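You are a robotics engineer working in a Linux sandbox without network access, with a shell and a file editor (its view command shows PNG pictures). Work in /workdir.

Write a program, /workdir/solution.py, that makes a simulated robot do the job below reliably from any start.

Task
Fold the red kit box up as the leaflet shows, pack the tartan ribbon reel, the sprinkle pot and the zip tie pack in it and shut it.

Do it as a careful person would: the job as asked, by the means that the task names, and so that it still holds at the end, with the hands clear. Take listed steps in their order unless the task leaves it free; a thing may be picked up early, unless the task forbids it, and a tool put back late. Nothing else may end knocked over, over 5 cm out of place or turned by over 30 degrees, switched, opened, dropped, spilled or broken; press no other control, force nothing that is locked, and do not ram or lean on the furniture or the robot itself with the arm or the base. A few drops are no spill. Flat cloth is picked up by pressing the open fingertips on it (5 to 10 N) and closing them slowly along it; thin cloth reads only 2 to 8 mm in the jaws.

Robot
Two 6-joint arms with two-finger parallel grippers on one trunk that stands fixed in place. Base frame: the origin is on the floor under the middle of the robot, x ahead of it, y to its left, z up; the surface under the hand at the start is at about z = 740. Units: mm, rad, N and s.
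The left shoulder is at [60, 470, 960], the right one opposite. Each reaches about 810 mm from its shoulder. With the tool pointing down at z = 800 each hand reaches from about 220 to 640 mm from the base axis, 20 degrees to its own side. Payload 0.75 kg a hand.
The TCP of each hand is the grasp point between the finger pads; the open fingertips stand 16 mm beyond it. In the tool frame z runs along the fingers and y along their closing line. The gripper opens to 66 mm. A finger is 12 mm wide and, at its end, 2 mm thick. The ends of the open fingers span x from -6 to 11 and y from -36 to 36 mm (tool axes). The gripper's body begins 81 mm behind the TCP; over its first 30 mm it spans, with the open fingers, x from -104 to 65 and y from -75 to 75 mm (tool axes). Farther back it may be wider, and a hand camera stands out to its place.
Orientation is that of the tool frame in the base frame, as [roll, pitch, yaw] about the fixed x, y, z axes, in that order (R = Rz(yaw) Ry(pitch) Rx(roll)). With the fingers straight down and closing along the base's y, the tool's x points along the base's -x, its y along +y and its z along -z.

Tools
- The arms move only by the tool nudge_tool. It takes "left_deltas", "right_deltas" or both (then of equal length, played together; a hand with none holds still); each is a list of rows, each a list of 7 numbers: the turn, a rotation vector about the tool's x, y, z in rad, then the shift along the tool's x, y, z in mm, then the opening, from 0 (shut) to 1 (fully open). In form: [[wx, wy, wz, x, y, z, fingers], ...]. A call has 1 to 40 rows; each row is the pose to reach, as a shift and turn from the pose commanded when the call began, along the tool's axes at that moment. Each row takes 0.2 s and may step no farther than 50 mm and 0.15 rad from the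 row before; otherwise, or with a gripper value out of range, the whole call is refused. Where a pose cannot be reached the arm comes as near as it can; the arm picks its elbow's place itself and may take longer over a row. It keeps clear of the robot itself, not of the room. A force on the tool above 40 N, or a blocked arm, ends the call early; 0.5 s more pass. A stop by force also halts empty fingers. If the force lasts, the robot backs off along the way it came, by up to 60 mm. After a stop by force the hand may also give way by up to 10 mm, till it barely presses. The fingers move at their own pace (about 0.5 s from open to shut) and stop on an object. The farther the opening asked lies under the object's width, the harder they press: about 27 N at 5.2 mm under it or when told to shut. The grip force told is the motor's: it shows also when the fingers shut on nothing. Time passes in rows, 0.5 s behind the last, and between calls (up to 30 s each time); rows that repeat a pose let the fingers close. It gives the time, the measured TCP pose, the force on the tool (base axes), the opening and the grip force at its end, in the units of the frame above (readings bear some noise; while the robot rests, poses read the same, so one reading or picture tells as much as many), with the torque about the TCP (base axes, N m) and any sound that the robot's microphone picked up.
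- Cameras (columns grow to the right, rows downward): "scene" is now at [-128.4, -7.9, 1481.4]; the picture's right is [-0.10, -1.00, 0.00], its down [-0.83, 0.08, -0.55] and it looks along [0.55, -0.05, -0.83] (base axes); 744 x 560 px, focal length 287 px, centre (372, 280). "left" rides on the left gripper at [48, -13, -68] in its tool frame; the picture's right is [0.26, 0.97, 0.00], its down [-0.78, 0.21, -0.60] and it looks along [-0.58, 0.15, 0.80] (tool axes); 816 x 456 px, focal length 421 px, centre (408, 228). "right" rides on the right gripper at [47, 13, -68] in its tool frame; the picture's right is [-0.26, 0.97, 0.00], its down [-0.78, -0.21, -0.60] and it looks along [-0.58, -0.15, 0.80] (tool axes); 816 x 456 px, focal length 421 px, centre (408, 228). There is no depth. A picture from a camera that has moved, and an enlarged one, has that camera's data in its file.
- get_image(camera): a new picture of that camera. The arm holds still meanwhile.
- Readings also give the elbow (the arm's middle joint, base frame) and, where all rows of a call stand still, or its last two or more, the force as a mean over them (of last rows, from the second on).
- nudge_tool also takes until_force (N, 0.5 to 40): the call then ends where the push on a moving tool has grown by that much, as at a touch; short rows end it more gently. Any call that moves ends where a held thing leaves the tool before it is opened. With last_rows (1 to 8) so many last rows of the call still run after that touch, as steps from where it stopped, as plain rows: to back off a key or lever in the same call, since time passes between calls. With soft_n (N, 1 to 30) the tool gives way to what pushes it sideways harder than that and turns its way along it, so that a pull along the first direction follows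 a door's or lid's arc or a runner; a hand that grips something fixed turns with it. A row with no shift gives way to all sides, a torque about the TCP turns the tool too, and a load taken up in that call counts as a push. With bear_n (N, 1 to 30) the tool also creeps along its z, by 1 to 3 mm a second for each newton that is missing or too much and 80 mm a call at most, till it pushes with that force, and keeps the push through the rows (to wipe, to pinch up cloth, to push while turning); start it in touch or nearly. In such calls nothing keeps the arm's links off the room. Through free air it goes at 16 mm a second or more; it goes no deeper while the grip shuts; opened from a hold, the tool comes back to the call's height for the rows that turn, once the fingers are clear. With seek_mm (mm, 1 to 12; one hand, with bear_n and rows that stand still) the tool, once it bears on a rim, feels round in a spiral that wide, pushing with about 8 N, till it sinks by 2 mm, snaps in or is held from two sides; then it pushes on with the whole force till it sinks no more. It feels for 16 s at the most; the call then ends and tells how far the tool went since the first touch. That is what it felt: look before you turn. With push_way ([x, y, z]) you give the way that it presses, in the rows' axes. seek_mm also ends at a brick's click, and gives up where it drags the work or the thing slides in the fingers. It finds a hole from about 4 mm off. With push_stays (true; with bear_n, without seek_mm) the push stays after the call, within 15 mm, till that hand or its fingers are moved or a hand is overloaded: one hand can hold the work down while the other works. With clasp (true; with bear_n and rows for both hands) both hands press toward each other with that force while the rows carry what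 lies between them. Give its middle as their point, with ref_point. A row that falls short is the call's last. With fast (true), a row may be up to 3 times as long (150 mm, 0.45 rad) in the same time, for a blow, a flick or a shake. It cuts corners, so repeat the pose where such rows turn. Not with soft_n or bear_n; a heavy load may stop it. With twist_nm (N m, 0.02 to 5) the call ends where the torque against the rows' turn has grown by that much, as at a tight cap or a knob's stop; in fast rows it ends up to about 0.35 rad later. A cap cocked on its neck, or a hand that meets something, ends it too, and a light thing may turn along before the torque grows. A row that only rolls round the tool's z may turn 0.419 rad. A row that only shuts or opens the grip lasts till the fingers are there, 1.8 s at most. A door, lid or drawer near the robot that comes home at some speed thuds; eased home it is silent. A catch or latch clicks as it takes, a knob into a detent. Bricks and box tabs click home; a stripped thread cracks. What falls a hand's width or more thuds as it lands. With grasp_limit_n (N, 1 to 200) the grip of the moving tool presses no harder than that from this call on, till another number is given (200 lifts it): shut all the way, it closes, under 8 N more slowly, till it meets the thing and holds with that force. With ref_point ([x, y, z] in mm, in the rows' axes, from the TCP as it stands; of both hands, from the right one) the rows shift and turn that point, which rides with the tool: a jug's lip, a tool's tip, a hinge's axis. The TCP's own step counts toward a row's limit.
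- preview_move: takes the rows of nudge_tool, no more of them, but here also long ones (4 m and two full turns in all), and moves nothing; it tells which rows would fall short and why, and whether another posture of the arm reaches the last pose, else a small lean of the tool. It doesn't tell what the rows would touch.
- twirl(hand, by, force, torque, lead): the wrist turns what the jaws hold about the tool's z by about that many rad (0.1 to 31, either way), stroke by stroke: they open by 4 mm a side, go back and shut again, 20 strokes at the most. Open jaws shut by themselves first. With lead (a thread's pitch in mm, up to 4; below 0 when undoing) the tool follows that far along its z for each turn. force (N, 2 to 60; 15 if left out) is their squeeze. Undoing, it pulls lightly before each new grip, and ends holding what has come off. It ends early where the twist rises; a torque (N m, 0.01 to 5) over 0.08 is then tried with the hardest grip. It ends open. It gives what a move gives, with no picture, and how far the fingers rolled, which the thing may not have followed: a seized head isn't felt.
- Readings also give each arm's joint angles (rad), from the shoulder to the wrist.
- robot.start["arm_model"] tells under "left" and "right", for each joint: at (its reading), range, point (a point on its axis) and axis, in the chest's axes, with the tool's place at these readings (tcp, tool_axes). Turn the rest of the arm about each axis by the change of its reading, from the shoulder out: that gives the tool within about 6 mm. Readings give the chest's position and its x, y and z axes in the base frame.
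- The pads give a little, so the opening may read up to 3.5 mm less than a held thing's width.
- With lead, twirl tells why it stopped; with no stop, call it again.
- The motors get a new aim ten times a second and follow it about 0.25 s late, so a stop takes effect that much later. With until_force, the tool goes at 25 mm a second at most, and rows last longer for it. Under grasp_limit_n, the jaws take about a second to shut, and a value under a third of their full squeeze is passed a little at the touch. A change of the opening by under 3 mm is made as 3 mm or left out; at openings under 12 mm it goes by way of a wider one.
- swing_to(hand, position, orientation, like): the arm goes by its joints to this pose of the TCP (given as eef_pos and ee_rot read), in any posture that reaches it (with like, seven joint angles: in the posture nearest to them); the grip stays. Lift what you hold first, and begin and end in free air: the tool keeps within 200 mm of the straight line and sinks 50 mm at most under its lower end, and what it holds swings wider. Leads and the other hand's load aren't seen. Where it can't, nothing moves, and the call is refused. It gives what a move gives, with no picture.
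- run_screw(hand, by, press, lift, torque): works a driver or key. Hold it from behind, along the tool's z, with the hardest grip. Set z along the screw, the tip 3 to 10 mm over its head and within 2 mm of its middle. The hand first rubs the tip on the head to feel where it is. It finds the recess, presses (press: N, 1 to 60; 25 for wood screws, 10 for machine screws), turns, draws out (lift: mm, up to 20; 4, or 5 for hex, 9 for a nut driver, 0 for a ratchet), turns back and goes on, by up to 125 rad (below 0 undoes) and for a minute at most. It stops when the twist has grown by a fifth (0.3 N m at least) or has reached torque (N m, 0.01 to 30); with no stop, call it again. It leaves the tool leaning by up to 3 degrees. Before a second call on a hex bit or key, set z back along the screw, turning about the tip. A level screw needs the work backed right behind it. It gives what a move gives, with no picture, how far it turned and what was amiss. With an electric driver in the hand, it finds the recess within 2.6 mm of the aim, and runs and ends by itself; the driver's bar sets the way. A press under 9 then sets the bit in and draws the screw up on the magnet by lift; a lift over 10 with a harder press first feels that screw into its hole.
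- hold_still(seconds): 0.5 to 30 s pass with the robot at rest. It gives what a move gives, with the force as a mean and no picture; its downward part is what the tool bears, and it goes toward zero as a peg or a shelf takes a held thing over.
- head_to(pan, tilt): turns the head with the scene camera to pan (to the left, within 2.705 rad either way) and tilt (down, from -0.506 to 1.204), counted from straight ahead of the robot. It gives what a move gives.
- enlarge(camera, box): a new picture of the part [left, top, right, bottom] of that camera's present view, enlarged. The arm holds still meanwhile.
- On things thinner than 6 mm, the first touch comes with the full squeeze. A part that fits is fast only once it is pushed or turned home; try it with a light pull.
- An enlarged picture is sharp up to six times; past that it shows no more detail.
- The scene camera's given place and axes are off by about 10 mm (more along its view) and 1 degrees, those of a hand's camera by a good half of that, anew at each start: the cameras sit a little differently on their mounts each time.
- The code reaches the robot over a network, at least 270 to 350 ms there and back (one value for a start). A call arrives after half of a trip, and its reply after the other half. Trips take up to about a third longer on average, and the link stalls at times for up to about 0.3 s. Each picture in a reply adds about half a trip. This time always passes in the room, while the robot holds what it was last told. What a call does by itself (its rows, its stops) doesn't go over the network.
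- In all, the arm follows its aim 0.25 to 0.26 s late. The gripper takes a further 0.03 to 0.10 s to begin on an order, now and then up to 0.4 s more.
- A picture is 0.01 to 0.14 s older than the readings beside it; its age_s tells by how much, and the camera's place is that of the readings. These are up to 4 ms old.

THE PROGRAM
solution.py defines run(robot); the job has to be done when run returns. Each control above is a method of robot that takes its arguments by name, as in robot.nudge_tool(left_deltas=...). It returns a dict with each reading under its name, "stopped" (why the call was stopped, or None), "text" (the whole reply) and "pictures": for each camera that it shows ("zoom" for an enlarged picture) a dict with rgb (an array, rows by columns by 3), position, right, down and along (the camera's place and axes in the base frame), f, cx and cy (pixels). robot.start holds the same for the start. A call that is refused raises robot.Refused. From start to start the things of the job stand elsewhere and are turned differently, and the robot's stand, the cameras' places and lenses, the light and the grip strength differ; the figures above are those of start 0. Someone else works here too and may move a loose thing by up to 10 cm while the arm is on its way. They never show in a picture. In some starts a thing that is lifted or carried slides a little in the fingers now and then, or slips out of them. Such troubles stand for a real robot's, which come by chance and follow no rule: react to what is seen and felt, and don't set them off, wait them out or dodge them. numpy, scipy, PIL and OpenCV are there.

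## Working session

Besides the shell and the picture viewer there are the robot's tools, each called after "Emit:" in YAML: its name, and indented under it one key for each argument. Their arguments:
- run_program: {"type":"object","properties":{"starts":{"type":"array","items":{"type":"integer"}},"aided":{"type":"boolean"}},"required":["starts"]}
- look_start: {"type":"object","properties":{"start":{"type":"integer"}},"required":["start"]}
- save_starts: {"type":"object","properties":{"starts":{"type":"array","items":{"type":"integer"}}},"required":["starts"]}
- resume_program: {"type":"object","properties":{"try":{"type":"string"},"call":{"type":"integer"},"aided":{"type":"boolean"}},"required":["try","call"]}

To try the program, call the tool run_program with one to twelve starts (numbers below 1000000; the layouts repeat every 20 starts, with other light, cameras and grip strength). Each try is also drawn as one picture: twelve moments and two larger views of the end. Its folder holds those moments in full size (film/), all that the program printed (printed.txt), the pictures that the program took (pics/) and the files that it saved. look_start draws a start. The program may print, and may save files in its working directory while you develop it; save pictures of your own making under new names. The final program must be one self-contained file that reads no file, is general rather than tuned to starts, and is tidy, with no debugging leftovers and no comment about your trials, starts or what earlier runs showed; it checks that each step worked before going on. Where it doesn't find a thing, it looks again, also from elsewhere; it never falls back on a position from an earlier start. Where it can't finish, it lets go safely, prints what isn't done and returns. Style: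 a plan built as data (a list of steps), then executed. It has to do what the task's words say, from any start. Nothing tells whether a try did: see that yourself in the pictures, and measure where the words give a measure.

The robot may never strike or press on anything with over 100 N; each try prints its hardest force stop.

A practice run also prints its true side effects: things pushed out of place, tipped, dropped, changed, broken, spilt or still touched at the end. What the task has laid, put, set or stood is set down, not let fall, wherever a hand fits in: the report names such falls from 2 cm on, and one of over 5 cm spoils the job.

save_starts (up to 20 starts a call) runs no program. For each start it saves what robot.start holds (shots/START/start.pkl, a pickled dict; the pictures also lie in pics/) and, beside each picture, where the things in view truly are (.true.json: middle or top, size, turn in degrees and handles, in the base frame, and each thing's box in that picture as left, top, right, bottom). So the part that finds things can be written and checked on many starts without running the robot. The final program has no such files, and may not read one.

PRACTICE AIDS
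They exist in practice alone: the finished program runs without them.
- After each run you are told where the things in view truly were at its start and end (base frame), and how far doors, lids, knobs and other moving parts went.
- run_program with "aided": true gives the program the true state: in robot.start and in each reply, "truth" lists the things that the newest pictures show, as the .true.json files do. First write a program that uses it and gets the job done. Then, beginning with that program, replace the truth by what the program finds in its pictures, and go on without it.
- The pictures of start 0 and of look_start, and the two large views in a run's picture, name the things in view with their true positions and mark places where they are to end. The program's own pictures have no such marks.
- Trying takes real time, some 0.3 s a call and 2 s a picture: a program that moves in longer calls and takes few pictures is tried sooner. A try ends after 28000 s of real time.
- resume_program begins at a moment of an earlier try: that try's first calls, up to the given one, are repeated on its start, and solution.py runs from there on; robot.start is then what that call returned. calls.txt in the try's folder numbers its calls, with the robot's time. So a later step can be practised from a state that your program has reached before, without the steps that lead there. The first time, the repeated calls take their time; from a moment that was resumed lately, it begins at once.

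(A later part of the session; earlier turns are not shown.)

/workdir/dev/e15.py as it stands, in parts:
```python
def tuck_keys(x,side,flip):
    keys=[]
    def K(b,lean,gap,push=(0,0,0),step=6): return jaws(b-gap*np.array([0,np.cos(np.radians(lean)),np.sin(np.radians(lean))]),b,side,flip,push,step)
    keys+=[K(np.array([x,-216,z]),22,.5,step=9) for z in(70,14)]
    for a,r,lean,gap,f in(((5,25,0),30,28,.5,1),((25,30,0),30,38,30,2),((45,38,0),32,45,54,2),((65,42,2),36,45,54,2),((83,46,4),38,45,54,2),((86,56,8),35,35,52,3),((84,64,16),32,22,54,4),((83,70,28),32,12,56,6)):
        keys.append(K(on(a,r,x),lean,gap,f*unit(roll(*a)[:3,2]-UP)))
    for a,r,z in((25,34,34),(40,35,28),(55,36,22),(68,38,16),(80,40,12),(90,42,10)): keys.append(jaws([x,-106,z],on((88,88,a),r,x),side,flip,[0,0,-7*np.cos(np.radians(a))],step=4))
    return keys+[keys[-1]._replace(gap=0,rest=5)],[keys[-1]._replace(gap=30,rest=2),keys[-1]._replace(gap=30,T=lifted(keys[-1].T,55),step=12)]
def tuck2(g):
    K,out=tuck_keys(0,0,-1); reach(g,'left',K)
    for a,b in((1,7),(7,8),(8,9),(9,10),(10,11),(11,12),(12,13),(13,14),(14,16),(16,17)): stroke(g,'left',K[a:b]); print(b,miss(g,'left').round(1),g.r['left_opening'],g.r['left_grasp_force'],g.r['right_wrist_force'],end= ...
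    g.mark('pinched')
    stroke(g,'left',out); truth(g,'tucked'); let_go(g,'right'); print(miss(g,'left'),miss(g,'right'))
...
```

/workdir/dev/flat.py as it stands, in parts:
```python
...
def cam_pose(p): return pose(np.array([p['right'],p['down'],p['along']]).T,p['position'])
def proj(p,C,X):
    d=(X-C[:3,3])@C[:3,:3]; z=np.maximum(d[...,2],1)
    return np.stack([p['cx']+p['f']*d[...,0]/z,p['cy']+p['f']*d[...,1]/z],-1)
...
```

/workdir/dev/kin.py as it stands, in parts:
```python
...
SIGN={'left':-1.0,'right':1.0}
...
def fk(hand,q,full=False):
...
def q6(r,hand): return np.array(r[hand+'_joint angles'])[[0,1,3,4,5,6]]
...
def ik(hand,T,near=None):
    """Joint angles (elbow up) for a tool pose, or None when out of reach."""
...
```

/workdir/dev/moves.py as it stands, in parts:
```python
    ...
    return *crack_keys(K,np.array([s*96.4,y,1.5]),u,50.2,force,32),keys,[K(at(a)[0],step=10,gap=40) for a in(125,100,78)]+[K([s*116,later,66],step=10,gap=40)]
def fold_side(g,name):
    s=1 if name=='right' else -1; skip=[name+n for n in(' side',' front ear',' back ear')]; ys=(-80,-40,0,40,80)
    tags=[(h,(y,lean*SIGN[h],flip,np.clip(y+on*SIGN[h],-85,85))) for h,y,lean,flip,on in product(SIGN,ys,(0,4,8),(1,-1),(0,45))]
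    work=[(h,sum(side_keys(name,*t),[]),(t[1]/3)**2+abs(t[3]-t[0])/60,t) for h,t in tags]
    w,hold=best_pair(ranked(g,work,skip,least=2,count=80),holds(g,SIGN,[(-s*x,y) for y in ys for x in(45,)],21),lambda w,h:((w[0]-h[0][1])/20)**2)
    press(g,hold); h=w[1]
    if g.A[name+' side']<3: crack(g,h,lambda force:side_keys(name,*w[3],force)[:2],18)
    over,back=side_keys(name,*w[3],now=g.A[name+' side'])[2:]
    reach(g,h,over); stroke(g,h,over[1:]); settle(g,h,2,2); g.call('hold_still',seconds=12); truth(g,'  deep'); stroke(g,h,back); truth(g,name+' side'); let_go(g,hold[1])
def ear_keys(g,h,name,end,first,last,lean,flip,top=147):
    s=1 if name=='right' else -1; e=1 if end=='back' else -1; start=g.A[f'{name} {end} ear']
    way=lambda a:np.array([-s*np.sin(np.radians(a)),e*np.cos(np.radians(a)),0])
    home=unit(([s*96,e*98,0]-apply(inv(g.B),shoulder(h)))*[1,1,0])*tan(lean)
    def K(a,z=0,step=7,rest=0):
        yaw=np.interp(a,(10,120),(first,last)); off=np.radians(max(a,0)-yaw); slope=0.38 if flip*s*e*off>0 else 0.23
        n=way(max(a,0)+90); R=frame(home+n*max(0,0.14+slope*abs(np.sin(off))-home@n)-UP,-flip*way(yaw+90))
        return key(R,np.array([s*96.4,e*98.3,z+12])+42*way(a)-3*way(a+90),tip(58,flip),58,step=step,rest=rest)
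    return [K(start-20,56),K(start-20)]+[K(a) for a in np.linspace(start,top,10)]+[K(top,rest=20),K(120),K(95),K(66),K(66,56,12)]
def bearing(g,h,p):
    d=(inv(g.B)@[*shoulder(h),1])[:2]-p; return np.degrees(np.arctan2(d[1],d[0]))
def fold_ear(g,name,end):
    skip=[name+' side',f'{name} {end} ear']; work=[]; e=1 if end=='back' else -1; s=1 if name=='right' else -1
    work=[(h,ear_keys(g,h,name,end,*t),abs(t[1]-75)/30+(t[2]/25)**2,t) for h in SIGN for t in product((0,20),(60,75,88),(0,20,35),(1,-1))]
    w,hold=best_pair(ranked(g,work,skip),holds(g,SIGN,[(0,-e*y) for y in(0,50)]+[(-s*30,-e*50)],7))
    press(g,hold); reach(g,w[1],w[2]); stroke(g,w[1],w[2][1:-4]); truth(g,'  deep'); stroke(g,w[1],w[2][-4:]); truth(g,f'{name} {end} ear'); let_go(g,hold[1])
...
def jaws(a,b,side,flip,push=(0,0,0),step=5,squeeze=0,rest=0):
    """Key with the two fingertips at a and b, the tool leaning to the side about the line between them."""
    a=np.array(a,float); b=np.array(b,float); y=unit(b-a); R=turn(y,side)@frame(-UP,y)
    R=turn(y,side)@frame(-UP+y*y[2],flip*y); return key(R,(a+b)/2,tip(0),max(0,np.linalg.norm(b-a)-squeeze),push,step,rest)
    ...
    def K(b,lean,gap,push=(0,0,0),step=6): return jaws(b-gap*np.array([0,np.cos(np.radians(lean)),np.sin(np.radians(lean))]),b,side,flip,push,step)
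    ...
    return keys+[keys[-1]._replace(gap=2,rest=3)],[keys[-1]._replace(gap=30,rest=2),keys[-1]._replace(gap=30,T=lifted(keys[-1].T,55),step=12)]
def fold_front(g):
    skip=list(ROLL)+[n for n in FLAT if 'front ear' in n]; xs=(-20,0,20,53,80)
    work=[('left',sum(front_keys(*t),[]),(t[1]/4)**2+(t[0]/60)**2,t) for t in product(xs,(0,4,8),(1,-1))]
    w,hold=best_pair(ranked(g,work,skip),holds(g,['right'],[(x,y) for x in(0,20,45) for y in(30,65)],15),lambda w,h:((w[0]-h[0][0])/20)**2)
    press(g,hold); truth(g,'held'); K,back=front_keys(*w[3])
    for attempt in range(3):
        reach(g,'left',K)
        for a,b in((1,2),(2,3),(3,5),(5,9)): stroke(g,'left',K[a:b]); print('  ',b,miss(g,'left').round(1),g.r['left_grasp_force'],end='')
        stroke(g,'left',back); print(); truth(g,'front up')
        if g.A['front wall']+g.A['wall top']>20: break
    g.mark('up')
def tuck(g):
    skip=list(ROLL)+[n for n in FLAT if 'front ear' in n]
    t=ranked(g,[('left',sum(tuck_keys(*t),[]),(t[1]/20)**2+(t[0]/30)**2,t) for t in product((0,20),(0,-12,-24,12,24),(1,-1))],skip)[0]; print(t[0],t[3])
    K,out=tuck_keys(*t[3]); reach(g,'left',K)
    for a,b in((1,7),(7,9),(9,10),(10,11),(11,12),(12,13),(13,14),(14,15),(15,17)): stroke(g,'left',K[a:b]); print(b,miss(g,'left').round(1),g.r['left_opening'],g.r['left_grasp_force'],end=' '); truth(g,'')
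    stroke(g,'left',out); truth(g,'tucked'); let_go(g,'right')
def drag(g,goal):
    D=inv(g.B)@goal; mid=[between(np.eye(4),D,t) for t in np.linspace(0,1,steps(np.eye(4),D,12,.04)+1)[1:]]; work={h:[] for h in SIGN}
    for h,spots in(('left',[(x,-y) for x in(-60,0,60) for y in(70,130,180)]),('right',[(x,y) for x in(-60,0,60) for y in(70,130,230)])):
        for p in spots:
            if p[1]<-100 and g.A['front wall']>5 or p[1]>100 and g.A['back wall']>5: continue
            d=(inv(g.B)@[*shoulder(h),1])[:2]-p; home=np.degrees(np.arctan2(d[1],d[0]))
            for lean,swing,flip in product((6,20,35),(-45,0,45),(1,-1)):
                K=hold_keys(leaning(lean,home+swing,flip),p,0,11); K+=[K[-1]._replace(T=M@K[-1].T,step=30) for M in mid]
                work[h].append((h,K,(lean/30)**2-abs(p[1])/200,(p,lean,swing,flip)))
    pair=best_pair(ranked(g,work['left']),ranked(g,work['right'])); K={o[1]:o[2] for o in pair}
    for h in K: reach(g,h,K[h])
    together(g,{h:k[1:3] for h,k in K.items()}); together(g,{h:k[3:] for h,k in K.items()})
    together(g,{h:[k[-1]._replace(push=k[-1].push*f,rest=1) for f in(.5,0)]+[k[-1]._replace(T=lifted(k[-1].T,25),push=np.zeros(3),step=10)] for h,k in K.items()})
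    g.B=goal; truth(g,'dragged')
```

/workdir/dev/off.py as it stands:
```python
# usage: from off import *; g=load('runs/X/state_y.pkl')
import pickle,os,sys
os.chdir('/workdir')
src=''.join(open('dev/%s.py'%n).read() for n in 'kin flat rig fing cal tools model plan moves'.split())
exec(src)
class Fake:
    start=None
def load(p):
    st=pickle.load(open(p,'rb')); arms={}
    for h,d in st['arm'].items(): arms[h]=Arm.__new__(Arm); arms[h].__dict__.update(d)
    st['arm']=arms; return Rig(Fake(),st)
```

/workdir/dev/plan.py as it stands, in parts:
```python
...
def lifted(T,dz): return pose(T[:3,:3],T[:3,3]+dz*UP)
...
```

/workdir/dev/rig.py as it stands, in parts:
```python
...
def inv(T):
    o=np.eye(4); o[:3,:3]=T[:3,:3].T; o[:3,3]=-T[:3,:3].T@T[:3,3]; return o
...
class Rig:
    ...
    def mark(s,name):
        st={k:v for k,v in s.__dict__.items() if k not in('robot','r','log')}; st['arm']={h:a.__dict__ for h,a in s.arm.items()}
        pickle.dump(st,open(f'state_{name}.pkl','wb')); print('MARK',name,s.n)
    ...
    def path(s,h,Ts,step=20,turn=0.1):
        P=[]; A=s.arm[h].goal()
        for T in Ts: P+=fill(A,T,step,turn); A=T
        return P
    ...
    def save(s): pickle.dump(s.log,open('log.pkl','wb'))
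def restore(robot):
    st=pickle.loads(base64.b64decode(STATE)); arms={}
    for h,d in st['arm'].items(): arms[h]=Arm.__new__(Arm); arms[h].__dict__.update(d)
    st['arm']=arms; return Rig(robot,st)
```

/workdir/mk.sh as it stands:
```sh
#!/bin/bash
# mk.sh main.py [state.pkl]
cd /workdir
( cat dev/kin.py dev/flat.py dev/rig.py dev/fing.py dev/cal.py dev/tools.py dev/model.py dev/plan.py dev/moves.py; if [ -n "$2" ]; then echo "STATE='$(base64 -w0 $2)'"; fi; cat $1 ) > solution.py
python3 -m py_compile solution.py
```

Emit:
resume_program:
  try: "048_start14"
  call: 170
  aided: true

```text
start 14: the program ran to its end; ended at 599 s after 24 calls; force stops 0; side effects: kit box inner is still touched; picture: runs/052_start14/film.png
truly, at the start (base frame, mm): red kit box middle [374.0, -83.0, 741.0], turned -180.0 degrees; tartan ribbon reel middle [309.0, 228.0, 756.0], turned -92.0 degrees; red kit box inside top [374.0, -85.0, 743.0], turned -180.0 degrees; sprinkle pot middle [394.0, 225.0, 757.0], turned -92.0 degrees; zip tie pack middle [479.0, 222.0, 754.0], turned -92.0 degrees; towel middle [480.0, 433.0, 761.0], its own corners [[614.0, 447.0, 742.0], [541.0, 495.0, 741.0], [345.0, 369.0, 763.0], [471.0, 448.0, 783.0]], 21% lying open; trims tray middle [399.0, 225.0, 746.0], turned -92.0 degrees; red kit box front wall middle [373.0, 44.0, 741.0], turned to -0.0 degrees (shut 90.0, open 0.0); red kit box right side middle [252.0, -84.0, 741.0], turned to 0.0 degrees (shut 90.0, open 0.0); red kit box wall top middle [373.0, 73.0, 741.0], turned to -0.0 degrees (shut 90.0, open 0.0); red kit box right front ear middle [251.0, 44.0, 741.0], turned to -0.0 degrees (shut 90.0, open 0.0); red kit box left side middle [496.0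, -83.0, 741.0], turned to 0.0 degrees (shut 90.0, open 0.0); red kit box inner wall middle [373.0, 101.0, 741.0], turned to 0.0 degrees (shut 90.0, open 0.0); red kit box back wall middle [375.0, -211.0, 741.0], turned to -0.0 degrees (shut 90.0, open 0.0); red kit box left front ear middle [495.0, 45.0, 741.0], turned to -0.0 degrees (shut 90.0, open 0.0); red kit box right back ear middle [253.0, -211.0, 741.0], turned to 0.0 degrees (shut 90.0, open 0.0)
truly, at the end (base frame, mm): red kit box middle [389.0, -94.0, 741.0], turned -180.0 degrees; tartan ribbon reel middle [309.0, 228.0, 756.0], turned -92.0 degrees; red kit box inside top [389.0, -95.0, 743.0], turned -180.0 degrees; sprinkle pot middle [394.0, 225.0, 757.0], turned -92.0 degrees; zip tie pack middle [479.0, 222.0, 754.0], turned -92.0 degrees; red kit box inner wall middle [388.0, 8.0, 801.0], turned to 37.1 degrees (shut 90.0, open 0.0); red kit box wall top middle [388.0, 33.0, 788.0], turned to 60.9 degrees (shut 90.0, open 0.0); red kit box right back ear middle [321.0, -194.0, 767.0], turned to 86.8 degrees (shut 90.0, open 0.0); red kit box front wall middle [388.0, 21.0, 763.0], turned to 58.6 degrees (shut 90.0, open 0.0); red kit box back wall middle [390.0, -221.0, 742.0], turned to 0.0 degrees (shut 90.0, open 0.0); red kit box right front ear middle [321.0, 5.0, 767.0], turned to 87.8 degrees (shut 90.0, open 0.0); red kit box left back ear middle [459.0, -193.0, 769.0], turned to 86.9 degrees (shut 90.0, open 0.0); red kit box right side middle [292.0, -94.0, 767.0], turned to 90.0 degrees (shut 90.0, open 0.0); red kit box left side middle [487.0, -93.0, 767.0], turned to 85.9 degrees (shut 90.0, open 0.0); red kit box lid middle [390.0, -343.0, 741.0], turned to -0.0 degrees (shut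 90.0, open 0.0); red kit box right lid wing middle [278.0, -347.0, 742.0], turned to 0.0 degrees (shut 90.0, open 0.0)
truly, parts that move: red kit box front wall turns from 90 (shut) to 0 (open) degrees: -0 at the start, -0 to 91.8 on the way, 58.6 at the end; red kit box right side turns from 90 (shut) to 0 (open) degrees: 0 at the start, 0 to 90 on the way, 90 at the end; red kit box wall top turns from 90 (shut) to 0 (open) degrees: -0 at the start, -0 to 97.2 on the way, 60.9 at the end; red kit box right front ear turns from 90 (shut) to 0 (open) degrees: -0 at the start, -0 to 110.4 on the way, 87.8 at the end; red kit box left side turns from 90 (shut) to 0 (open) degrees: 0 at the start, 0 to 90 on the way, 85.9 at the end; red kit box inner wall turns from 90 (shut) to 0 (open) degrees: 0 at the start, 0 to 64.8 on the way, 37.1 at the end; red kit box back wall turns from 90 (shut) to 0 (open) degrees: -0 at the start, -0 to -0 on the way, 0 at the end; red kit box left front ear turns from 90 (shut) to 0 (open) degrees: -0 at the start, -0 to 98.8 on the way, 86.4 at the end
7 [-0.1  3.3  4.5] 54.1 0.1 [1.9, -1.0, 20.3]  [389. -94.] 180.5 fw=91 wt=26 iw=8 rs=85 rfe=102 rbe=87 ls=79 lfe=95 lbe=87
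8 [0.6 2.3 0.5] 51.0 0.1 [1.6, -1.0, 19.9]  [389. -94.] 180.4 fw=92 wt=38 iw=14 rs=84 rfe=109 rbe=87 ls=79 lfe=98 lbe=87
9 [ 0.6 -1.1 -3.8] 54.1 0.3 [0.2, 0.0, 20.3]  [389. -94.] 180.4 fw=92 wt=40 iw=23 rs=84 rfe=110 rbe=87 ls=80 lfe=99 lbe=87
10 [ 0.6 -2.7 -4.3] 54.6 1.6 [1.1, 0.0, 20.0]  [389. -94.] 180.4 fw=90 wt=49 iw=35 rs=84 rfe=93 rbe=87 ls=82 lfe=98 lbe=87
11 [0.7 1.7 0.1] 42.9 0.0 [1.5, -1.5, 21.0]  [389. -94.] 180.4 fw=91 wt=74 iw=40 rs=88 rfe=95 rbe=87 ls=88 lfe=95 lbe=87
12 [-0.9  0.8  2.1] 40.2 1.0 [1.4, -2.0, 20.2]  [389. -94.] 180.4 fw=88 wt=92 iw=38 rs=89 rfe=90 rbe=87 ls=89 lfe=90 lbe=87
13 [-1.6 -2.3 -1.9] 33.9 0.6 [2.7, -0.8, 19.5]  [389. -94.] 180.4 fw=88 wt=96 iw=40 rs=90 rfe=90 rbe=87 ls=90 lfe=90 lbe=87
14 [-1.1 -3.  -4.5] 27.8 1.6 [0.5, -1.1, 20.6]  [389. -94.] 180.4 fw=88 wt=97 iw=49 rs=90 rfe=90 rbe=87 ls=90 lfe=90 lbe=87
16 [ -1.   -6.2 -11.2] 18.9 29.0 [1.3, 0.0, 18.0]  [389. -94.] 180.4 fw=89 wt=96 iw=64 rs=90 rfe=90 rbe=87 ls=90 lfe=90 lbe=87
17 [ -1.   -6.1 -11.3] 18.7 28.8 [1.8, -1.6, 19.9]  [389. -94.] 180.4 fw=89 wt=95 iw=65 rs=90 rfe=90 rbe=87 ls=90 lfe=90 lbe=87
MARK pinched 191
tucked [389. -94.] 180.3 fw=60 wt=61 iw=37 rs=90 rfe=88 rbe=87 ls=86 lfe=86 lbe=87
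[ 0.32631247 -1.42580509 -3.57434283] [-1.5380958  -1.20405828 -0.62122421]
MARK front 194
```

```bash
cd /workdir && python3 - <<'E'
s=open('dev/e15.py').read()
a=s.index("    for a,r,z in((25"); b=s.index("def tuck2")
s=s[:a]+'''    for y,z,dz,f in((-66,37,2,7),(-66,24,3,7),(-66,12,3,7),(-66,3,3,5),(-80,3,2,1),(-92,3,1,0)): keys.append(jaws([x,-105,z+dz],[x,y,z],side,flip,[0,0,-f],step=4))
    return keys+[keys[-1]._replace(gap=0,rest=5)],[keys[-1]._replace(gap=30,rest=2),keys[-1]._replace(gap=30,T=lifted(keys[-1].T,62),step=12)]
'''+s[b:]
s=s.replace("(1,7),(7,8),(8,9),(9,10),(10,11),(11,12),(12,13),(13,14),(14,16),(16,17)","(1,10),(10,11),(11,12),(12,13),(13,14),(14,15),(15,16),(16,17)").replace("g.r['right_wrist_force'],","")
open('dev/e15.py','w').write(s)
E
./mk.sh dev/e15.py runs/048_start14/state_up.pkl
```

```text
(no output)
```

Emit:
resume_program:
  try: "048_start14"
  call: 170
  aided: true

```text
start 14: the program ran to its end; ended at 597 s after 19 calls; force stops 1, the hardest at 40 N; side effects: kit box is still touched; kit box front is still touched; kit box inner is still touched; picture: runs/053_start14/film.png
truly, at the start (base frame, mm): red kit box middle [374.0, -83.0, 741.0], turned -180.0 degrees; tartan ribbon reel middle [309.0, 228.0, 756.0], turned -92.0 degrees; red kit box inside top [374.0, -85.0, 743.0], turned -180.0 degrees; sprinkle pot middle [394.0, 225.0, 757.0], turned -92.0 degrees; zip tie pack middle [479.0, 222.0, 754.0], turned -92.0 degrees; towel middle [480.0, 433.0, 761.0], its own corners [[614.0, 447.0, 742.0], [541.0, 495.0, 741.0], [345.0, 369.0, 763.0], [471.0, 448.0, 783.0]], 21% lying open; trims tray middle [399.0, 225.0, 746.0], turned -92.0 degrees; red kit box front wall middle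 [373.0, 44.0, 741.0], turned to -0.0 degrees (shut 90.0, open 0.0); red kit box right side middle [252.0, -84.0, 741.0], turned to 0.0 degrees (shut 90.0, open 0.0); red kit box wall top middle [373.0, 73.0, 741.0], turned to -0.0 degrees (shut 90.0, open 0.0); red kit box right front ear middle [251.0, 44.0, 741.0], turned to -0.0 degrees (shut 90.0, open 0.0); red kit box left side middle [496.0, -83.0, 741.0], turned to 0.0 degrees (shut 90.0, open 0.0); red kit box inner wall middle [373.0, 101.0, 741.0], turned to 0.0 degrees (shut 90.0, open 0.0); red kit box back wall middle [375.0, -211.0, 741.0], turned to -0.0 degrees (shut 90.0, open 0.0); red kit box left front ear middle [495.0, 45.0, 741.0], turned to -0.0 degrees (shut 90.0, open 0.0); red kit box right back ear middle [253.0, -211.0, 741.0], turned to 0.0 degrees (shut 90.0, open 0.0)
truly, at the end (base frame, mm): red kit box middle [376.0, -75.0, 746.0], turned -175.0 degrees; tartan ribbon reel middle [309.0, 228.0, 756.0], turned -92.0 degrees; red kit box inside top [376.0, -77.0, 748.0], turned -175.0 degrees; sprinkle pot middle [394.0, 225.0, 757.0], turned -92.0 degrees; zip tie pack middle [479.0, 222.0, 754.0], turned -92.0 degrees; red kit box front wall middle [367.0, 25.0, 777.0], turned to 89.0 degrees (shut 90.0, open 0.0); red kit box inner wall middle [369.0, 6.0, 789.0], turned to 120.1 degrees (shut 90.0, open 0.0); red kit box wall top middle [367.0, 23.0, 806.0], turned to 19.3 degrees (shut 90.0, open 0.0); red kit box right back ear middle [316.0, -183.0, 769.0], turned to 86.8 degrees (shut 90.0, open 0.0); red kit box back wall middle [388.0, -202.0, 741.0], turned to 2.8 degrees (shut 90.0, open 0.0); red kit box right front ear middle [298.0, 15.0, 779.0], turned to 89.5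 degrees (shut 90.0, open 0.0); red kit box left back ear middle [455.0, -169.0, 769.0], turned to 86.9 degrees (shut 90.0, open 0.0); red kit box right side middle [279.0, -86.0, 772.0], turned to 86.1 degrees (shut 90.0, open 0.0); red kit box left side middle [474.0, -67.0, 772.0], turned to 86.1 degrees (shut 90.0, open 0.0); red kit box lid middle [400.0, -323.0, 742.0], turned to -0.0 degrees (shut 90.0, open 0.0); red kit box right lid wing middle [288.0, -338.0, 742.0], turned to 0.0 degrees (shut 90.0, open 0.0)
truly, parts that move: red kit box front wall turns from 90 (shut) to 0 (open) degrees: -0 at the start, -0 to 91.8 on the way, 89 at the end; red kit box right side turns from 90 (shut) to 0 (open) degrees: 0 at the start, 0 to 86.1 on the way, 86.1 at the end; red kit box wall top turns from 90 (shut) to 0 (open) degrees: -0 at the start, -0 to 37.2 on the way, 19.3 at the end; red kit box right front ear turns from 90 (shut) to 0 (open) degrees: -0 at the start, -0 to 109.7 on the way, 89.5 at the end; red kit box left side turns from 90 (shut) to 0 (open) degrees: 0 at the start, 0 to 86.1 on the way, 86.1 at the end; red kit box inner wall turns from 90 (shut) to 0 (open) degrees: 0 at the start, 0 to 120.1 on the way, 120.1 at the end; red kit box back wall turns from 90 (shut) to 0 (open) degrees: -0 at the start, -0 to 2.8 on the way, 2.8 at the end; red kit box left front ear turns from 90 (shut) to 0 (open) degrees: -0 at the start, -0 to 98 on the way, 89.5 at the end
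10 [ 0.4 -0.1 -0.9] 57.3 1.3  [389. -94.] 180.4 fw=91 wt=37 iw=54 rs=85 rfe=96 rbe=87 ls=81 lfe=96 lbe=87
11 [ 1.2  0.7 -2.4] 39.0 0.0  [389. -94.] 180.4 fw=91 wt=33 iw=90 rs=84 rfe=92 rbe=87 ls=83 lfe=93 lbe=87
12 [-0.6 -1.7 -1.6] 39.4 0.4  [389. -94.] 180.4 fw=90 wt=34 iw=102 rs=85 rfe=91 rbe=87 ls=84 lfe=91 lbe=87
13 [-4.7  2.8  9.5] 39.4 0.4  [389. -94.] 180.4 fw=89 wt=31 iw=108 rs=85 rfe=89 rbe=87 ls=85 lfe=89 lbe=87
14 [-4.6  2.   0.8] 37.9 0.0  [389. -94.] 180.4 fw=88 wt=31 iw=106 rs=85 rfe=89 rbe=87 ls=85 lfe=89 lbe=87
15 [-5.1 -5.4  0.8] 34.2 27.3  [388. -93.] 180.5 fw=89 wt=21 iw=116 rs=85 rfe=89 rbe=87 ls=85 lfe=89 lbe=87
16 [-7.7 -8.6  0.3] 33.9 26.3  [385. -88.] 181.1 fw=89 wt=20 iw=118 rs=85 rfe=90 rbe=87 ls=85 lfe=90 lbe=87
17 [-7.7 -9.   0.4] 33.4 31.6  [383. -85.] 181.8 fw=89 wt=19 iw=119 rs=86 rfe=90 rbe=87 ls=86 lfe=90 lbe=87
MARK pinched 188
  # 189 ['stopped in row 10 (left hand): the force on the tool passed its limit at 40 N (the readings are from after the stop); the commanded pose is now the measured one']
STUCK halted
```

```bash
cd /workdir
python3 - <<'E'
s=open('dev/moves.py').read()
old=s[s.index("    return [K(start-20,56)"):s.index("def bearing")]
new="    return [K(start-20,56),K(start-20,5)]+[K(a,np.interp(a,(50,top),(5,-3))) for a in np.linspace(start,top,10)]+[K(top,-4,rest=20),K(120,-6),K(95,-8),K(66,-8),K(66,56,12)]\n"
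open('dev/moves.py','w').write(s.replace(old,new))
E
cat > dev/e16.py <<'E'
def run(robot):
    g=restore(robot)
    try:
        for n,e in product(('left','right'),('back','front')): fold_ear(g,n,e)
        g.mark('ears')
    except Stuck as e: print('STUCK',e)
    finally: g.save()
E
./mk.sh dev/e16.py runs/041_start14/state_sides.pkl
```

```text
(no output)
```

Emit:
resume_program:
  try: "041_start14"
  call: 114
  aided: true

```text
start 14: the program ran to its end; ended at 510 s after 37 calls; force stops 0; side effects: none; picture: runs/054_start14/film.png
truly, at the start (base frame, mm): red kit box middle [374.0, -83.0, 741.0], turned -180.0 degrees; tartan ribbon reel middle [309.0, 228.0, 756.0], turned -92.0 degrees; red kit box inside top [374.0, -85.0, 743.0], turned -180.0 degrees; sprinkle pot middle [394.0, 225.0, 757.0], turned -92.0 degrees; zip tie pack middle [479.0, 222.0, 754.0], turned -92.0 degrees; towel middle [480.0, 433.0, 761.0], its own corners [[614.0, 447.0, 742.0], [541.0, 495.0, 741.0], [345.0, 369.0, 763.0], [471.0, 448.0, 783.0]], 21% lying open; trims tray middle [399.0, 225.0, 746.0], turned -92.0 degrees; red kit box front wall middle [373.0, 44.0, 741.0], turned to -0.0 degrees (shut 90.0, open 0.0); red kit box right side middle [252.0, -84.0, 741.0], turned to 0.0 degrees (shut 90.0, open 0.0); red kit box wall top middle [373.0, 73.0, 741.0], turned to -0.0 degrees (shut 90.0, open 0.0); red kit box right front ear middle [251.0, 44.0, 741.0], turned to -0.0 degrees (shut 90.0, open 0.0); red kit box left side middle [496.0, -83.0, 741.0], turned to 0.0 degrees (shut 90.0, open 0.0); red kit box inner wall middle [373.0, 101.0, 741.0], turned to 0.0 degrees (shut 90.0, open 0.0); red kit box back wall middle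 [375.0, -211.0, 741.0], turned to -0.0 degrees (shut 90.0, open 0.0); red kit box left front ear middle [495.0, 45.0, 741.0], turned to -0.0 degrees (shut 90.0, open 0.0); red kit box right back ear middle [253.0, -211.0, 741.0], turned to 0.0 degrees (shut 90.0, open 0.0)
truly, at the end (base frame, mm): red kit box middle [389.0, -93.0, 742.0], turned -179.0 degrees; tartan ribbon reel middle [309.0, 228.0, 756.0], turned -92.0 degrees; red kit box inside top [389.0, -95.0, 743.0], turned -179.0 degrees; sprinkle pot middle [394.0, 225.0, 757.0], turned -92.0 degrees; zip tie pack middle [479.0, 222.0, 754.0], turned -92.0 degrees; red kit box left back ear middle [463.0, -191.0, 771.0], turned to 86.6 degrees (shut 90.0, open 0.0); red kit box right front ear middle [319.0, 8.0, 768.0], turned to 82.4 degrees (shut 90.0, open 0.0); red kit box left side middle [489.0, -91.0, 767.0], turned to 81.1 degrees (shut 90.0, open 0.0); red kit box back wall middle [391.0, -220.0, 741.0], turned to -0.0 degrees (shut 90.0, open 0.0); red kit box front wall middle [386.0, 34.0, 742.0], turned to 0.0 degrees (shut 90.0, open 0.0); red kit box wall top middle [386.0, 63.0, 742.0], turned to -0.0 degrees (shut 90.0, open 0.0); red kit box right back ear middle [322.0, -195.0, 768.0], turned to 86.0 degrees (shut 90.0, open 0.0); red kit box left front ear middle [458.0, 9.0, 771.0], turned to 85.9 degrees (shut 90.0, open 0.0); red kit box inner wall middle [385.0, 92.0, 742.0], turned to 0.0 degrees (shut 90.0, open 0.0); red kit box right side middle [292.0, -95.0, 767.0], turned to 88.7 degrees (shut 90.0, open 0.0); red kit box lid middle [394.0, -342.0, 741.0], turned to 0.0 degrees (shut 90.0, open 0.0)
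truly, parts that move: red kit box front wall turns from 90 (shut) to 0 (open) degrees: -0 at the start, -0 to -0 on the way, 0 at the end; red kit box right side turns from 90 (shut) to 0 (open) degrees: 0 at the start, 0 to 92 on the way, 88.7 at the end; red kit box wall top turns from 90 (shut) to 0 (open) degrees: -0 at the start, -0 to -0 on the way, -0 at the end; red kit box right front ear turns from 90 (shut) to 0 (open) degrees: -0 at the start, -31.6 to 142.3 on the way, 82.4 at the end; red kit box left side turns from 90 (shut) to 0 (open) degrees: 0 at the start, 0 to 85.4 on the way, 81.1 at the end; red kit box inner wall turns from 90 (shut) to 0 (open) degrees: 0 at the start, 0 to 0 on the way, 0 at the end; red kit box back wall turns from 90 (shut) to 0 (open) degrees: -0 at the start, -0 to -0 on the way, -0 at the end; red kit box left front ear turns from 90 (shut) to 0 (open) degrees: -0 at the start, -8 to 150 on the way, 85.9 at the end
  pair 2.6 r 1.5 (0,88,0,-1) l 0.7 ((30,-50),34,-45,-1) gap 28
   held [-4.9, 6.8, 9.5]
  deep [388. -93.] 180.9 rs=92 rfe=-32 rbe=-32 ls=83 lfe=-8 lbe=150
left back ear [388. -93.] 180.9 rs=92 rfe=-32 rbe=-32 ls=80 lfe=-8 lbe=88
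  pair 4.2 l 2.6 (0,75,20,1) r 0.6 ((30,50),24,-45,1) gap 23
   held [-4.4, -5.8, 14.1]
  deep [389. -92.] 180.9 rs=92 rfe=-32 rbe=-32 ls=81 lfe=150 lbe=88
left front ear [389. -92.] 181.0 rs=92 rfe=-32 rbe=-32 ls=81 lfe=88 lbe=88
  pair 4.1 r 1.1 (20,60,0,1) l 2.6 ((0,-50),34,-45,-1) gap 27
   held [-5.1, 6.8, 11.8]
  deep [390. -92.] 181.1 rs=89 rfe=-32 rbe=147 ls=81 lfe=87 lbe=88
right back ear [390. -92.] 181.1 rs=89 rfe=-32 rbe=86 ls=81 lfe=87 lbe=88
  pair 3.9 l 1.1 (0,75,20,-1) r 1.9 ((-30,50),12,25,-1) gap 24
   held [5.0, 2.2, 17.8]
  deep [390. -92.] 181.2 rs=89 rfe=142 rbe=86 ls=81 lfe=86 lbe=87
right front ear [390. -92.] 181.2 rs=89 rfe=82 rbe=86 ls=81 lfe=86 lbe=87
MARK ears 151
```

```bash
cd /workdir
python3 - <<'E'
s=open('dev/moves.py').read()
s=s.replace("def fold_side(g,name):","def fold_side(g,name,top=147):").replace("now=g.A[name+' side'])[2:]","now=g.A[name+' side'],top=top)[2:]")
e=open('dev/e15.py').read()
s=s[:s.index("def tuck_keys")]+e[:e.index("def tuck2")]+s[s.index("def fold_front"):]
s=s[:s.index("def tuck(g)")]+e[e.index("def tuck2"):e.index("def run")].replace('tuck2','tuck')+s[s.index("def drag"):]
open('dev/moves.py','w').write(s)
E
cat > dev/e16.py <<'E'
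def run(robot):
    g=restore(robot)
    try:
        fold_side(g,'left',156); g.mark('sides')
        for n,e in product(('left','right'),('back','front')): fold_ear(g,n,e)
        g.mark('ears'); fold_front(g); tuck(g); g.mark('front')
    except Stuck as e: print('STUCK',e)
    finally: g.save()
E
./mk.sh dev/e16.py runs/041_start14/state_sides.pkl
```

```text
(no output)
```

Emit:
resume_program:
  try: "041_start14"
  call: 114
  aided: true

```text
start 14: the program ran to its end; ended at 372 s after 0 calls; force stops 0; side effects: none; picture: runs/055_start14/film.png
truly, at the start (base frame, mm): red kit box middle [374.0, -83.0, 741.0], turned -180.0 degrees; tartan ribbon reel middle [309.0, 228.0, 756.0], turned -92.0 degrees; red kit box inside top [374.0, -85.0, 743.0], turned -180.0 degrees; sprinkle pot middle [394.0, 225.0, 757.0], turned -92.0 degrees; zip tie pack middle [479.0, 222.0, 754.0], turned -92.0 degrees; towel middle [480.0, 433.0, 761.0], its own corners [[614.0, 447.0, 742.0], [541.0, 495.0, 741.0], [345.0, 369.0, 763.0], [471.0, 448.0, 783.0]], 21% lying open; trims tray middle [399.0, 225.0, 746.0], turned -92.0 degrees; red kit box front wall middle [373.0, 44.0, 741.0], turned to -0.0 degrees (shut 90.0, open 0.0); red kit box right side middle [252.0, -84.0, 741.0], turned to 0.0 degrees (shut 90.0, open 0.0); red kit box wall top middle [373.0, 73.0, 741.0], turned to -0.0 degrees (shut 90.0, open 0.0); red kit box right front ear middle [251.0, 44.0, 741.0], turned to -0.0 degrees (shut 90.0, open 0.0); red kit box left side middle [496.0, -83.0, 741.0], turned to 0.0 degrees (shut 90.0, open 0.0); red kit box inner wall middle [373.0, 101.0, 741.0], turned to 0.0 degrees (shut 90.0, open 0.0); red kit box back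 wall middle [375.0, -211.0, 741.0], turned to -0.0 degrees (shut 90.0, open 0.0); red kit box left front ear middle [495.0, 45.0, 741.0], turned to -0.0 degrees (shut 90.0, open 0.0); red kit box right back ear middle [253.0, -211.0, 741.0], turned to 0.0 degrees (shut 90.0, open 0.0)
truly, at the end (base frame, mm): red kit box middle [388.0, -93.0, 742.0], turned -179.0 degrees; tartan ribbon reel middle [309.0, 228.0, 756.0], turned -92.0 degrees; red kit box inside top [388.0, -95.0, 743.0], turned -179.0 degrees; sprinkle pot middle [394.0, 225.0, 757.0], turned -92.0 degrees; zip tie pack middle [479.0, 222.0, 754.0], turned -92.0 degrees; red kit box inner wall middle [385.0, 92.0, 741.0], turned to 0.0 degrees (shut 90.0, open 0.0); red kit box wall top middle [385.0, 63.0, 742.0], turned to -0.0 degrees (shut 90.0, open 0.0); red kit box front wall middle [386.0, 34.0, 742.0], turned to -0.0 degrees (shut 90.0, open 0.0); red kit box left lid wing middle [504.0, -344.0, 742.0], turned to 0.1 degrees (shut 90.0, open 0.0); red kit box lid middle [392.0, -342.0, 741.0], turned to 0.0 degrees (shut 90.0, open 0.0); red kit box left front ear middle [488.0, 36.0, 767.0], turned to -8.0 degrees (shut 90.0, open 0.0); red kit box left back ear middle [492.0, -218.0, 767.0], turned to -8.0 degrees (shut 90.0, open 0.0); red kit box back wall middle [390.0, -220.0, 741.0], turned to 0.0 degrees (shut 90.0, open 0.0); red kit box right front ear middle [275.0, 28.0, 768.0], turned to -31.6 degrees (shut 90.0, open 0.0); trims tray middle [399.0, 225.0, 746.0], turned -92.0 degrees; red kit box lid flap middle [394.0, -460.0, 742.0], turned to 0.0 degrees (shut 90.0, open 0.0)
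truly, parts that move: red kit box front wall turns from 90 (shut) to 0 (open) degrees: -0 at the start, -0 to -0 on the way, -0 at the end; red kit box right side turns from 90 (shut) to 0 (open) degrees: 0 at the start, 0 to 0 on the way, 0 at the end; red kit box wall top turns from 90 (shut) to 0 (open) degrees: -0 at the start, -0 to -0 on the way, -0 at the end; red kit box right front ear turns from 90 (shut) to 0 (open) degrees: -0 at the start, -31.6 to -0 on the way, -31.6 at the end; red kit box left side turns from 90 (shut) to 0 (open) degrees: 0 at the start, 0 to 0 on the way, 0 at the end; red kit box inner wall turns from 90 (shut) to 0 (open) degrees: 0 at the start, 0 to 0 on the way, 0 at the end; red kit box back wall turns from 90 (shut) to 0 (open) degrees: -0 at the start, -0 to -0 on the way, 0 at the end; red kit box left front ear turns from 90 (shut) to 0 (open) degrees: -0 at the start, -8 to -0 on the way, -8 at the end
STUCK no posture for the two hands
```

```bash
cd /workdir && sed -i "s/        fold_side(g,'left',156)/        drag(g,boxpose([370,-90,np.pi])); fold_side(g,'left',156)/" dev/e16.py && ./mk.sh dev/e16.py runs/041_start14/state_sides.pkl
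```

```text
(no output)
```

Emit:
resume_program:
  try: "041_start14"
  call: 114
  aided: true

```text
start 14: the program ran to its end; ended at 665 s after 94 calls; force stops 0; side effects: none; picture: runs/056_start14/film.png
truly, at the start (base frame, mm): red kit box middle [374.0, -83.0, 741.0], turned -180.0 degrees; tartan ribbon reel middle [309.0, 228.0, 756.0], turned -92.0 degrees; red kit box inside top [374.0, -85.0, 743.0], turned -180.0 degrees; sprinkle pot middle [394.0, 225.0, 757.0], turned -92.0 degrees; zip tie pack middle [479.0, 222.0, 754.0], turned -92.0 degrees; towel middle [480.0, 433.0, 761.0], its own corners [[614.0, 447.0, 742.0], [541.0, 495.0, 741.0], [345.0, 369.0, 763.0], [471.0, 448.0, 783.0]], 21% lying open; trims tray middle [399.0, 225.0, 746.0], turned -92.0 degrees; red kit box front wall middle [373.0, 44.0, 741.0], turned to -0.0 degrees (shut 90.0, open 0.0); red kit box right side middle [252.0, -84.0, 741.0], turned to 0.0 degrees (shut 90.0, open 0.0); red kit box wall top middle [373.0, 73.0, 741.0], turned to -0.0 degrees (shut 90.0, open 0.0); red kit box right front ear middle [251.0, 44.0, 741.0], turned to -0.0 degrees (shut 90.0, open 0.0); red kit box left side middle [496.0, -83.0, 741.0], turned to 0.0 degrees (shut 90.0, open 0.0); red kit box inner wall middle [373.0, 101.0, 741.0], turned to 0.0 degrees (shut 90.0, open 0.0); red kit box back wall middle [375.0, -211.0, 741.0], turned to -0.0 degrees (shut 90.0, open 0.0); red kit box left front ear middle [495.0, 45.0, 741.0], turned to -0.0 degrees (shut 90.0, open 0.0); red kit box right back ear middle [253.0, -211.0, 741.0], turned to 0.0 degrees (shut 90.0, open 0.0)
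truly, at the end (base frame, mm): red kit box middle [377.0, -92.0, 742.0], turned 179.0 degrees; tartan ribbon reel middle [309.0, 228.0, 756.0], turned -92.0 degrees; red kit box inside top [377.0, -94.0, 743.0], turned 179.0 degrees; sprinkle pot middle [394.0, 225.0, 757.0], turned -92.0 degrees; zip tie pack middle [479.0, 222.0, 754.0], turned -92.0 degrees; red kit box inner wall middle [379.0, 14.0, 793.0], turned to 60.7 degrees (shut 90.0, open 0.0); red kit box wall top middle [379.0, 40.0, 785.0], turned to 56.5 degrees (shut 90.0, open 0.0); red kit box right back ear middle [309.0, -191.0, 767.0], turned to 87.2 degrees (shut 90.0, open 0.0); red kit box front wall middle [379.0, 25.0, 762.0], turned to 51.5 degrees (shut 90.0, open 0.0); red kit box back wall middle [376.0, -220.0, 742.0], turned to 0.0 degrees (shut 90.0, open 0.0); red kit box right front ear middle [311.0, 8.0, 767.0], turned to 87.4 degrees (shut 90.0, open 0.0); red kit box left back ear middle [444.0, -193.0, 766.0], turned to 86.0 degrees (shut 90.0, open 0.0); red kit box right side middle [281.0, -91.0, 767.0], turned to 90.0 degrees (shut 90.0, open 0.0); red kit box left side middle [473.0, -93.0, 767.0], turned to 91.4 degrees (shut 90.0, open 0.0); red kit box lid middle [375.0, -342.0, 742.0], turned to -0.0 degrees (shut 90.0, open 0.0); red kit box right lid wing middle [263.0, -344.0, 742.0], turned to 0.0 degrees (shut 90.0, open 0.0)
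truly, parts that move: red kit box front wall turns from 90 (shut) to 0 (open) degrees: -0 at the start, -0 to 90.5 on the way, 51.5 at the end; red kit box right side turns from 90 (shut) to 0 (open) degrees: 0 at the start, 0 to 91.9 on the way, 90 at the end; red kit box wall top turns from 90 (shut) to 0 (open) degrees: -0 at the start, -0.2 to 97.4 on the way, 56.5 at the end; red kit box right front ear turns from 90 (shut) to 0 (open) degrees: -0 at the start, -31.6 to 144.3 on the way, 87.4 at the end; red kit box left side turns from 90 (shut) to 0 (open) degrees: 0 at the start, 0 to 160.6 on the way, 91.4 at the end; red kit box inner wall turns from 90 (shut) to 0 (open) degrees: 0 at the start, -0.1 to 110.9 on the way, 60.7 at the end; red kit box back wall turns from 90 (shut) to 0 (open) degrees: -0 at the start, -0 to -0 on the way, 0 at the end; red kit box left front ear turns from 90 (shut) to 0 (open) degrees: -0 at the start, -77.7 to 150.4 on the way, 88.4 at the end
 lbe=-44
MARK sides 132
  pair 2.7 r 1.7 (0,88,0,-1) l 0.6 ((30,-50),34,-45,-1) gap 27
   held [-3.9, 4.9, 11.6]
  deep [373. -92.] 180.5 rs=92 rfe=-32 rbe=-32 ls=91 lfe=-44 lbe=148
left back ear [374. -92.] 180.5 rs=92 rfe=-32 rbe=-32 ls=91 lfe=-44 lbe=86
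  pair 7.5 l 5.7 (0,75,20,1) r 1.1 ((30,50),24,-45,1) gap 25
   held [-3.5, -3.3, 13.2]
  deep [376. -89.] 180.4 rs=92 rfe=-32 rbe=-32 ls=92 lfe=150 lbe=86
left front ear [376. -89.] 180.4 rs=92 rfe=-32 rbe=-32 ls=92 lfe=87 lbe=86
  pair 4.0 r 1.4 (0,60,0,-1) l 1.1 ((0,-50),34,-45,-1) gap 21
   held [0.2, 1.5, 9.5]
  deep [376. -90.] 180.5 rs=89 rfe=-32 rbe=149 ls=92 lfe=87 lbe=86
right back ear [376. -90.] 180.5 rs=89 rfe=-32 rbe=87 ls=92 lfe=87 lbe=86
  pair 3.5 l 1.2 (0,75,20,-1) r 1.5 ((-30,50),12,25,-1) gap 25
   held [2.1, 1.5, 14.3]
  deep [376. -90.] 180.5 rs=90 rfe=144 rbe=87 ls=92 lfe=87 lbe=86
right front ear [376. -90.] 180.5 rs=90 rfe=84 rbe=87 ls=92 lfe=87 lbe=86
MARK ears 170
  pair 2.0 l 1.5 (20,0,-1) r 0.5 ((20,65),12,25,1) gap 31
   held [0.7, -0.2, 18.8]
held [376. -90.] 180.5 rs=90 rfe=84 rbe=87 ls=92 lfe=87 lbe=86
   2 [-2.1  4.6  0.2] 1.0   3 [-3.  -1.4 -0.3] 4.0   5 [-1.1 -3.1 -2.2] 4.5   9 [-3.  -3.6 -2.6] 0.0
front up [377. -91.] 180.2 rs=90 rfe=84 rbe=87 ls=92 lfe=87 lbe=86
   2 [-1.9  2.4  0.2] 1.3   3 [-3.  -1.2  0. ] 4.4   5 [-2.  -2.4 -1.3] 4.8   9 [-0.8 -2.8 -4.1] 0.9
front up [377. -92.] 179.9 fw=30 wt=9 rs=88 rfe=84 rbe=87 ls=91 lfe=88 lbe=86
MARK up 187
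10 [1.8 1.2 1.9] 54.1 0.8  [377. -92.] 180.0 fw=86 wt=84 iw=10 rs=88 rfe=91 rbe=87 ls=91 lfe=90 lbe=86
11 [2.4 1.6 0.8] 38.7 0.5  [377. -92.] 179.9 fw=86 wt=89 iw=35 rs=90 rfe=89 rbe=87 ls=91 lfe=90 lbe=86
12 [-1.1  0.   3. ] 38.7 0.8  [377. -92.] 179.9 fw=88 wt=97 iw=41 rs=90 rfe=90 rbe=87 ls=91 lfe=90 lbe=86
13 [-4.   2.   9.7] 38.7 1.0  [377. -92.] 179.9 fw=88 wt=97 iw=50 rs=90 rfe=90 rbe=87 ls=91 lfe=90 lbe=86
14 [-4.2  1.2  0.9] 37.6 0.1  [377. -92.] 179.8 fw=88 wt=97 iw=50 rs=90 rfe=90 rbe=87 ls=91 lfe=90 lbe=86
15 [-3.6 -2.8  0.4] 26.9 11.1  [377. -92.] 179.8 fw=89 wt=97 iw=63 rs=90 rfe=90 rbe=87 ls=91 lfe=90 lbe=86
16 [-3.1 -3.3 -0.4] 15.4 13.7  [377. -92.] 179.6 fw=89 wt=71 iw=104 rs=90 rfe=90 rbe=87 ls=91 lfe=90 lbe=86
17 [-3.2 -0.8 -0.6] 8.5 32.8  [378. -92.] 179.4 fw=90 wt=69 iw=111 rs=90 rfe=90 rbe=87 ls=91 lfe=90 lbe=86
MARK pinched 205
tucked [378. -92.] 179.4 fw=52 wt=56 iw=61 rs=90 rfe=87 rbe=87 ls=91 lfe=88 lbe=86
[ 1.49029596  0.94292992 -2.2004909 ] [-1.17287787 -0.75634095  0.57769836]
MARK front 208
```

```bash
cd /workdir
python3 - <<'E'
import pickle,numpy as np,cv2,sys
sys.path.insert(0,'dev')
from off import *
g=load('runs/011_start14/state_cal.pkl'); L=pickle.load(open('runs/011_start14/log.pkl','rb')); best=[]
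for e in L:
    if e['cam'] in SIGN:
        h=e['cam']; a=g.arm[h]; p=e['pic']; q=ik(h,cam_pose(p)@inv(a.mount0),q6(e['r'],h)); M=inv(g.B)@fk(h,q+a.offs)@a.tool@a.mount
        for sx in(1,-1):
            uv=proj(p,M,np.array([[53*sx,-95,3.]]))[0]; d=np.linalg.norm(M[:3,3]-[53*sx,-95,3])
            if 80<uv[0]<740 and 50<uv[1]<400: best.append((d,uv,p,M,sx))
best.sort(key=lambda b:b[0]); ims=[]
for d,uv,p,M,sx in best[:4]:
    X,Y=np.meshgrid(np.arange(-30,30,.125)+53*sx,np.arange(-112,-82,.125)); U=proj(p,M,np.c_[X.ravel(),Y.ravel(),np.full(X.size,3.)]).astype(np.float32).reshape(*X.shape,2)
    im=cv2.remap(p['rgb'],U[...,0],U[...,1],cv2.INTER_CUBIC)
    for y in(-101.7,-94.8): cv2.line(im,(0,int((y+112)*8)),(25,int((y+112)*8)),(255,255,0))
    ims.append(im); print(round(d),M[:3,3].round())
cv2.imwrite('pics/m.png',np.vstack([np.hstack(ims[:2]),np.hstack(ims[2:4])])[:,:,::-1])
E
```

```text
179 [ -69. -216.  134.]
202 [ -44. -142.  199.]
214 [  66. -250.  150.]
217 [  54. -171.  206.]
```

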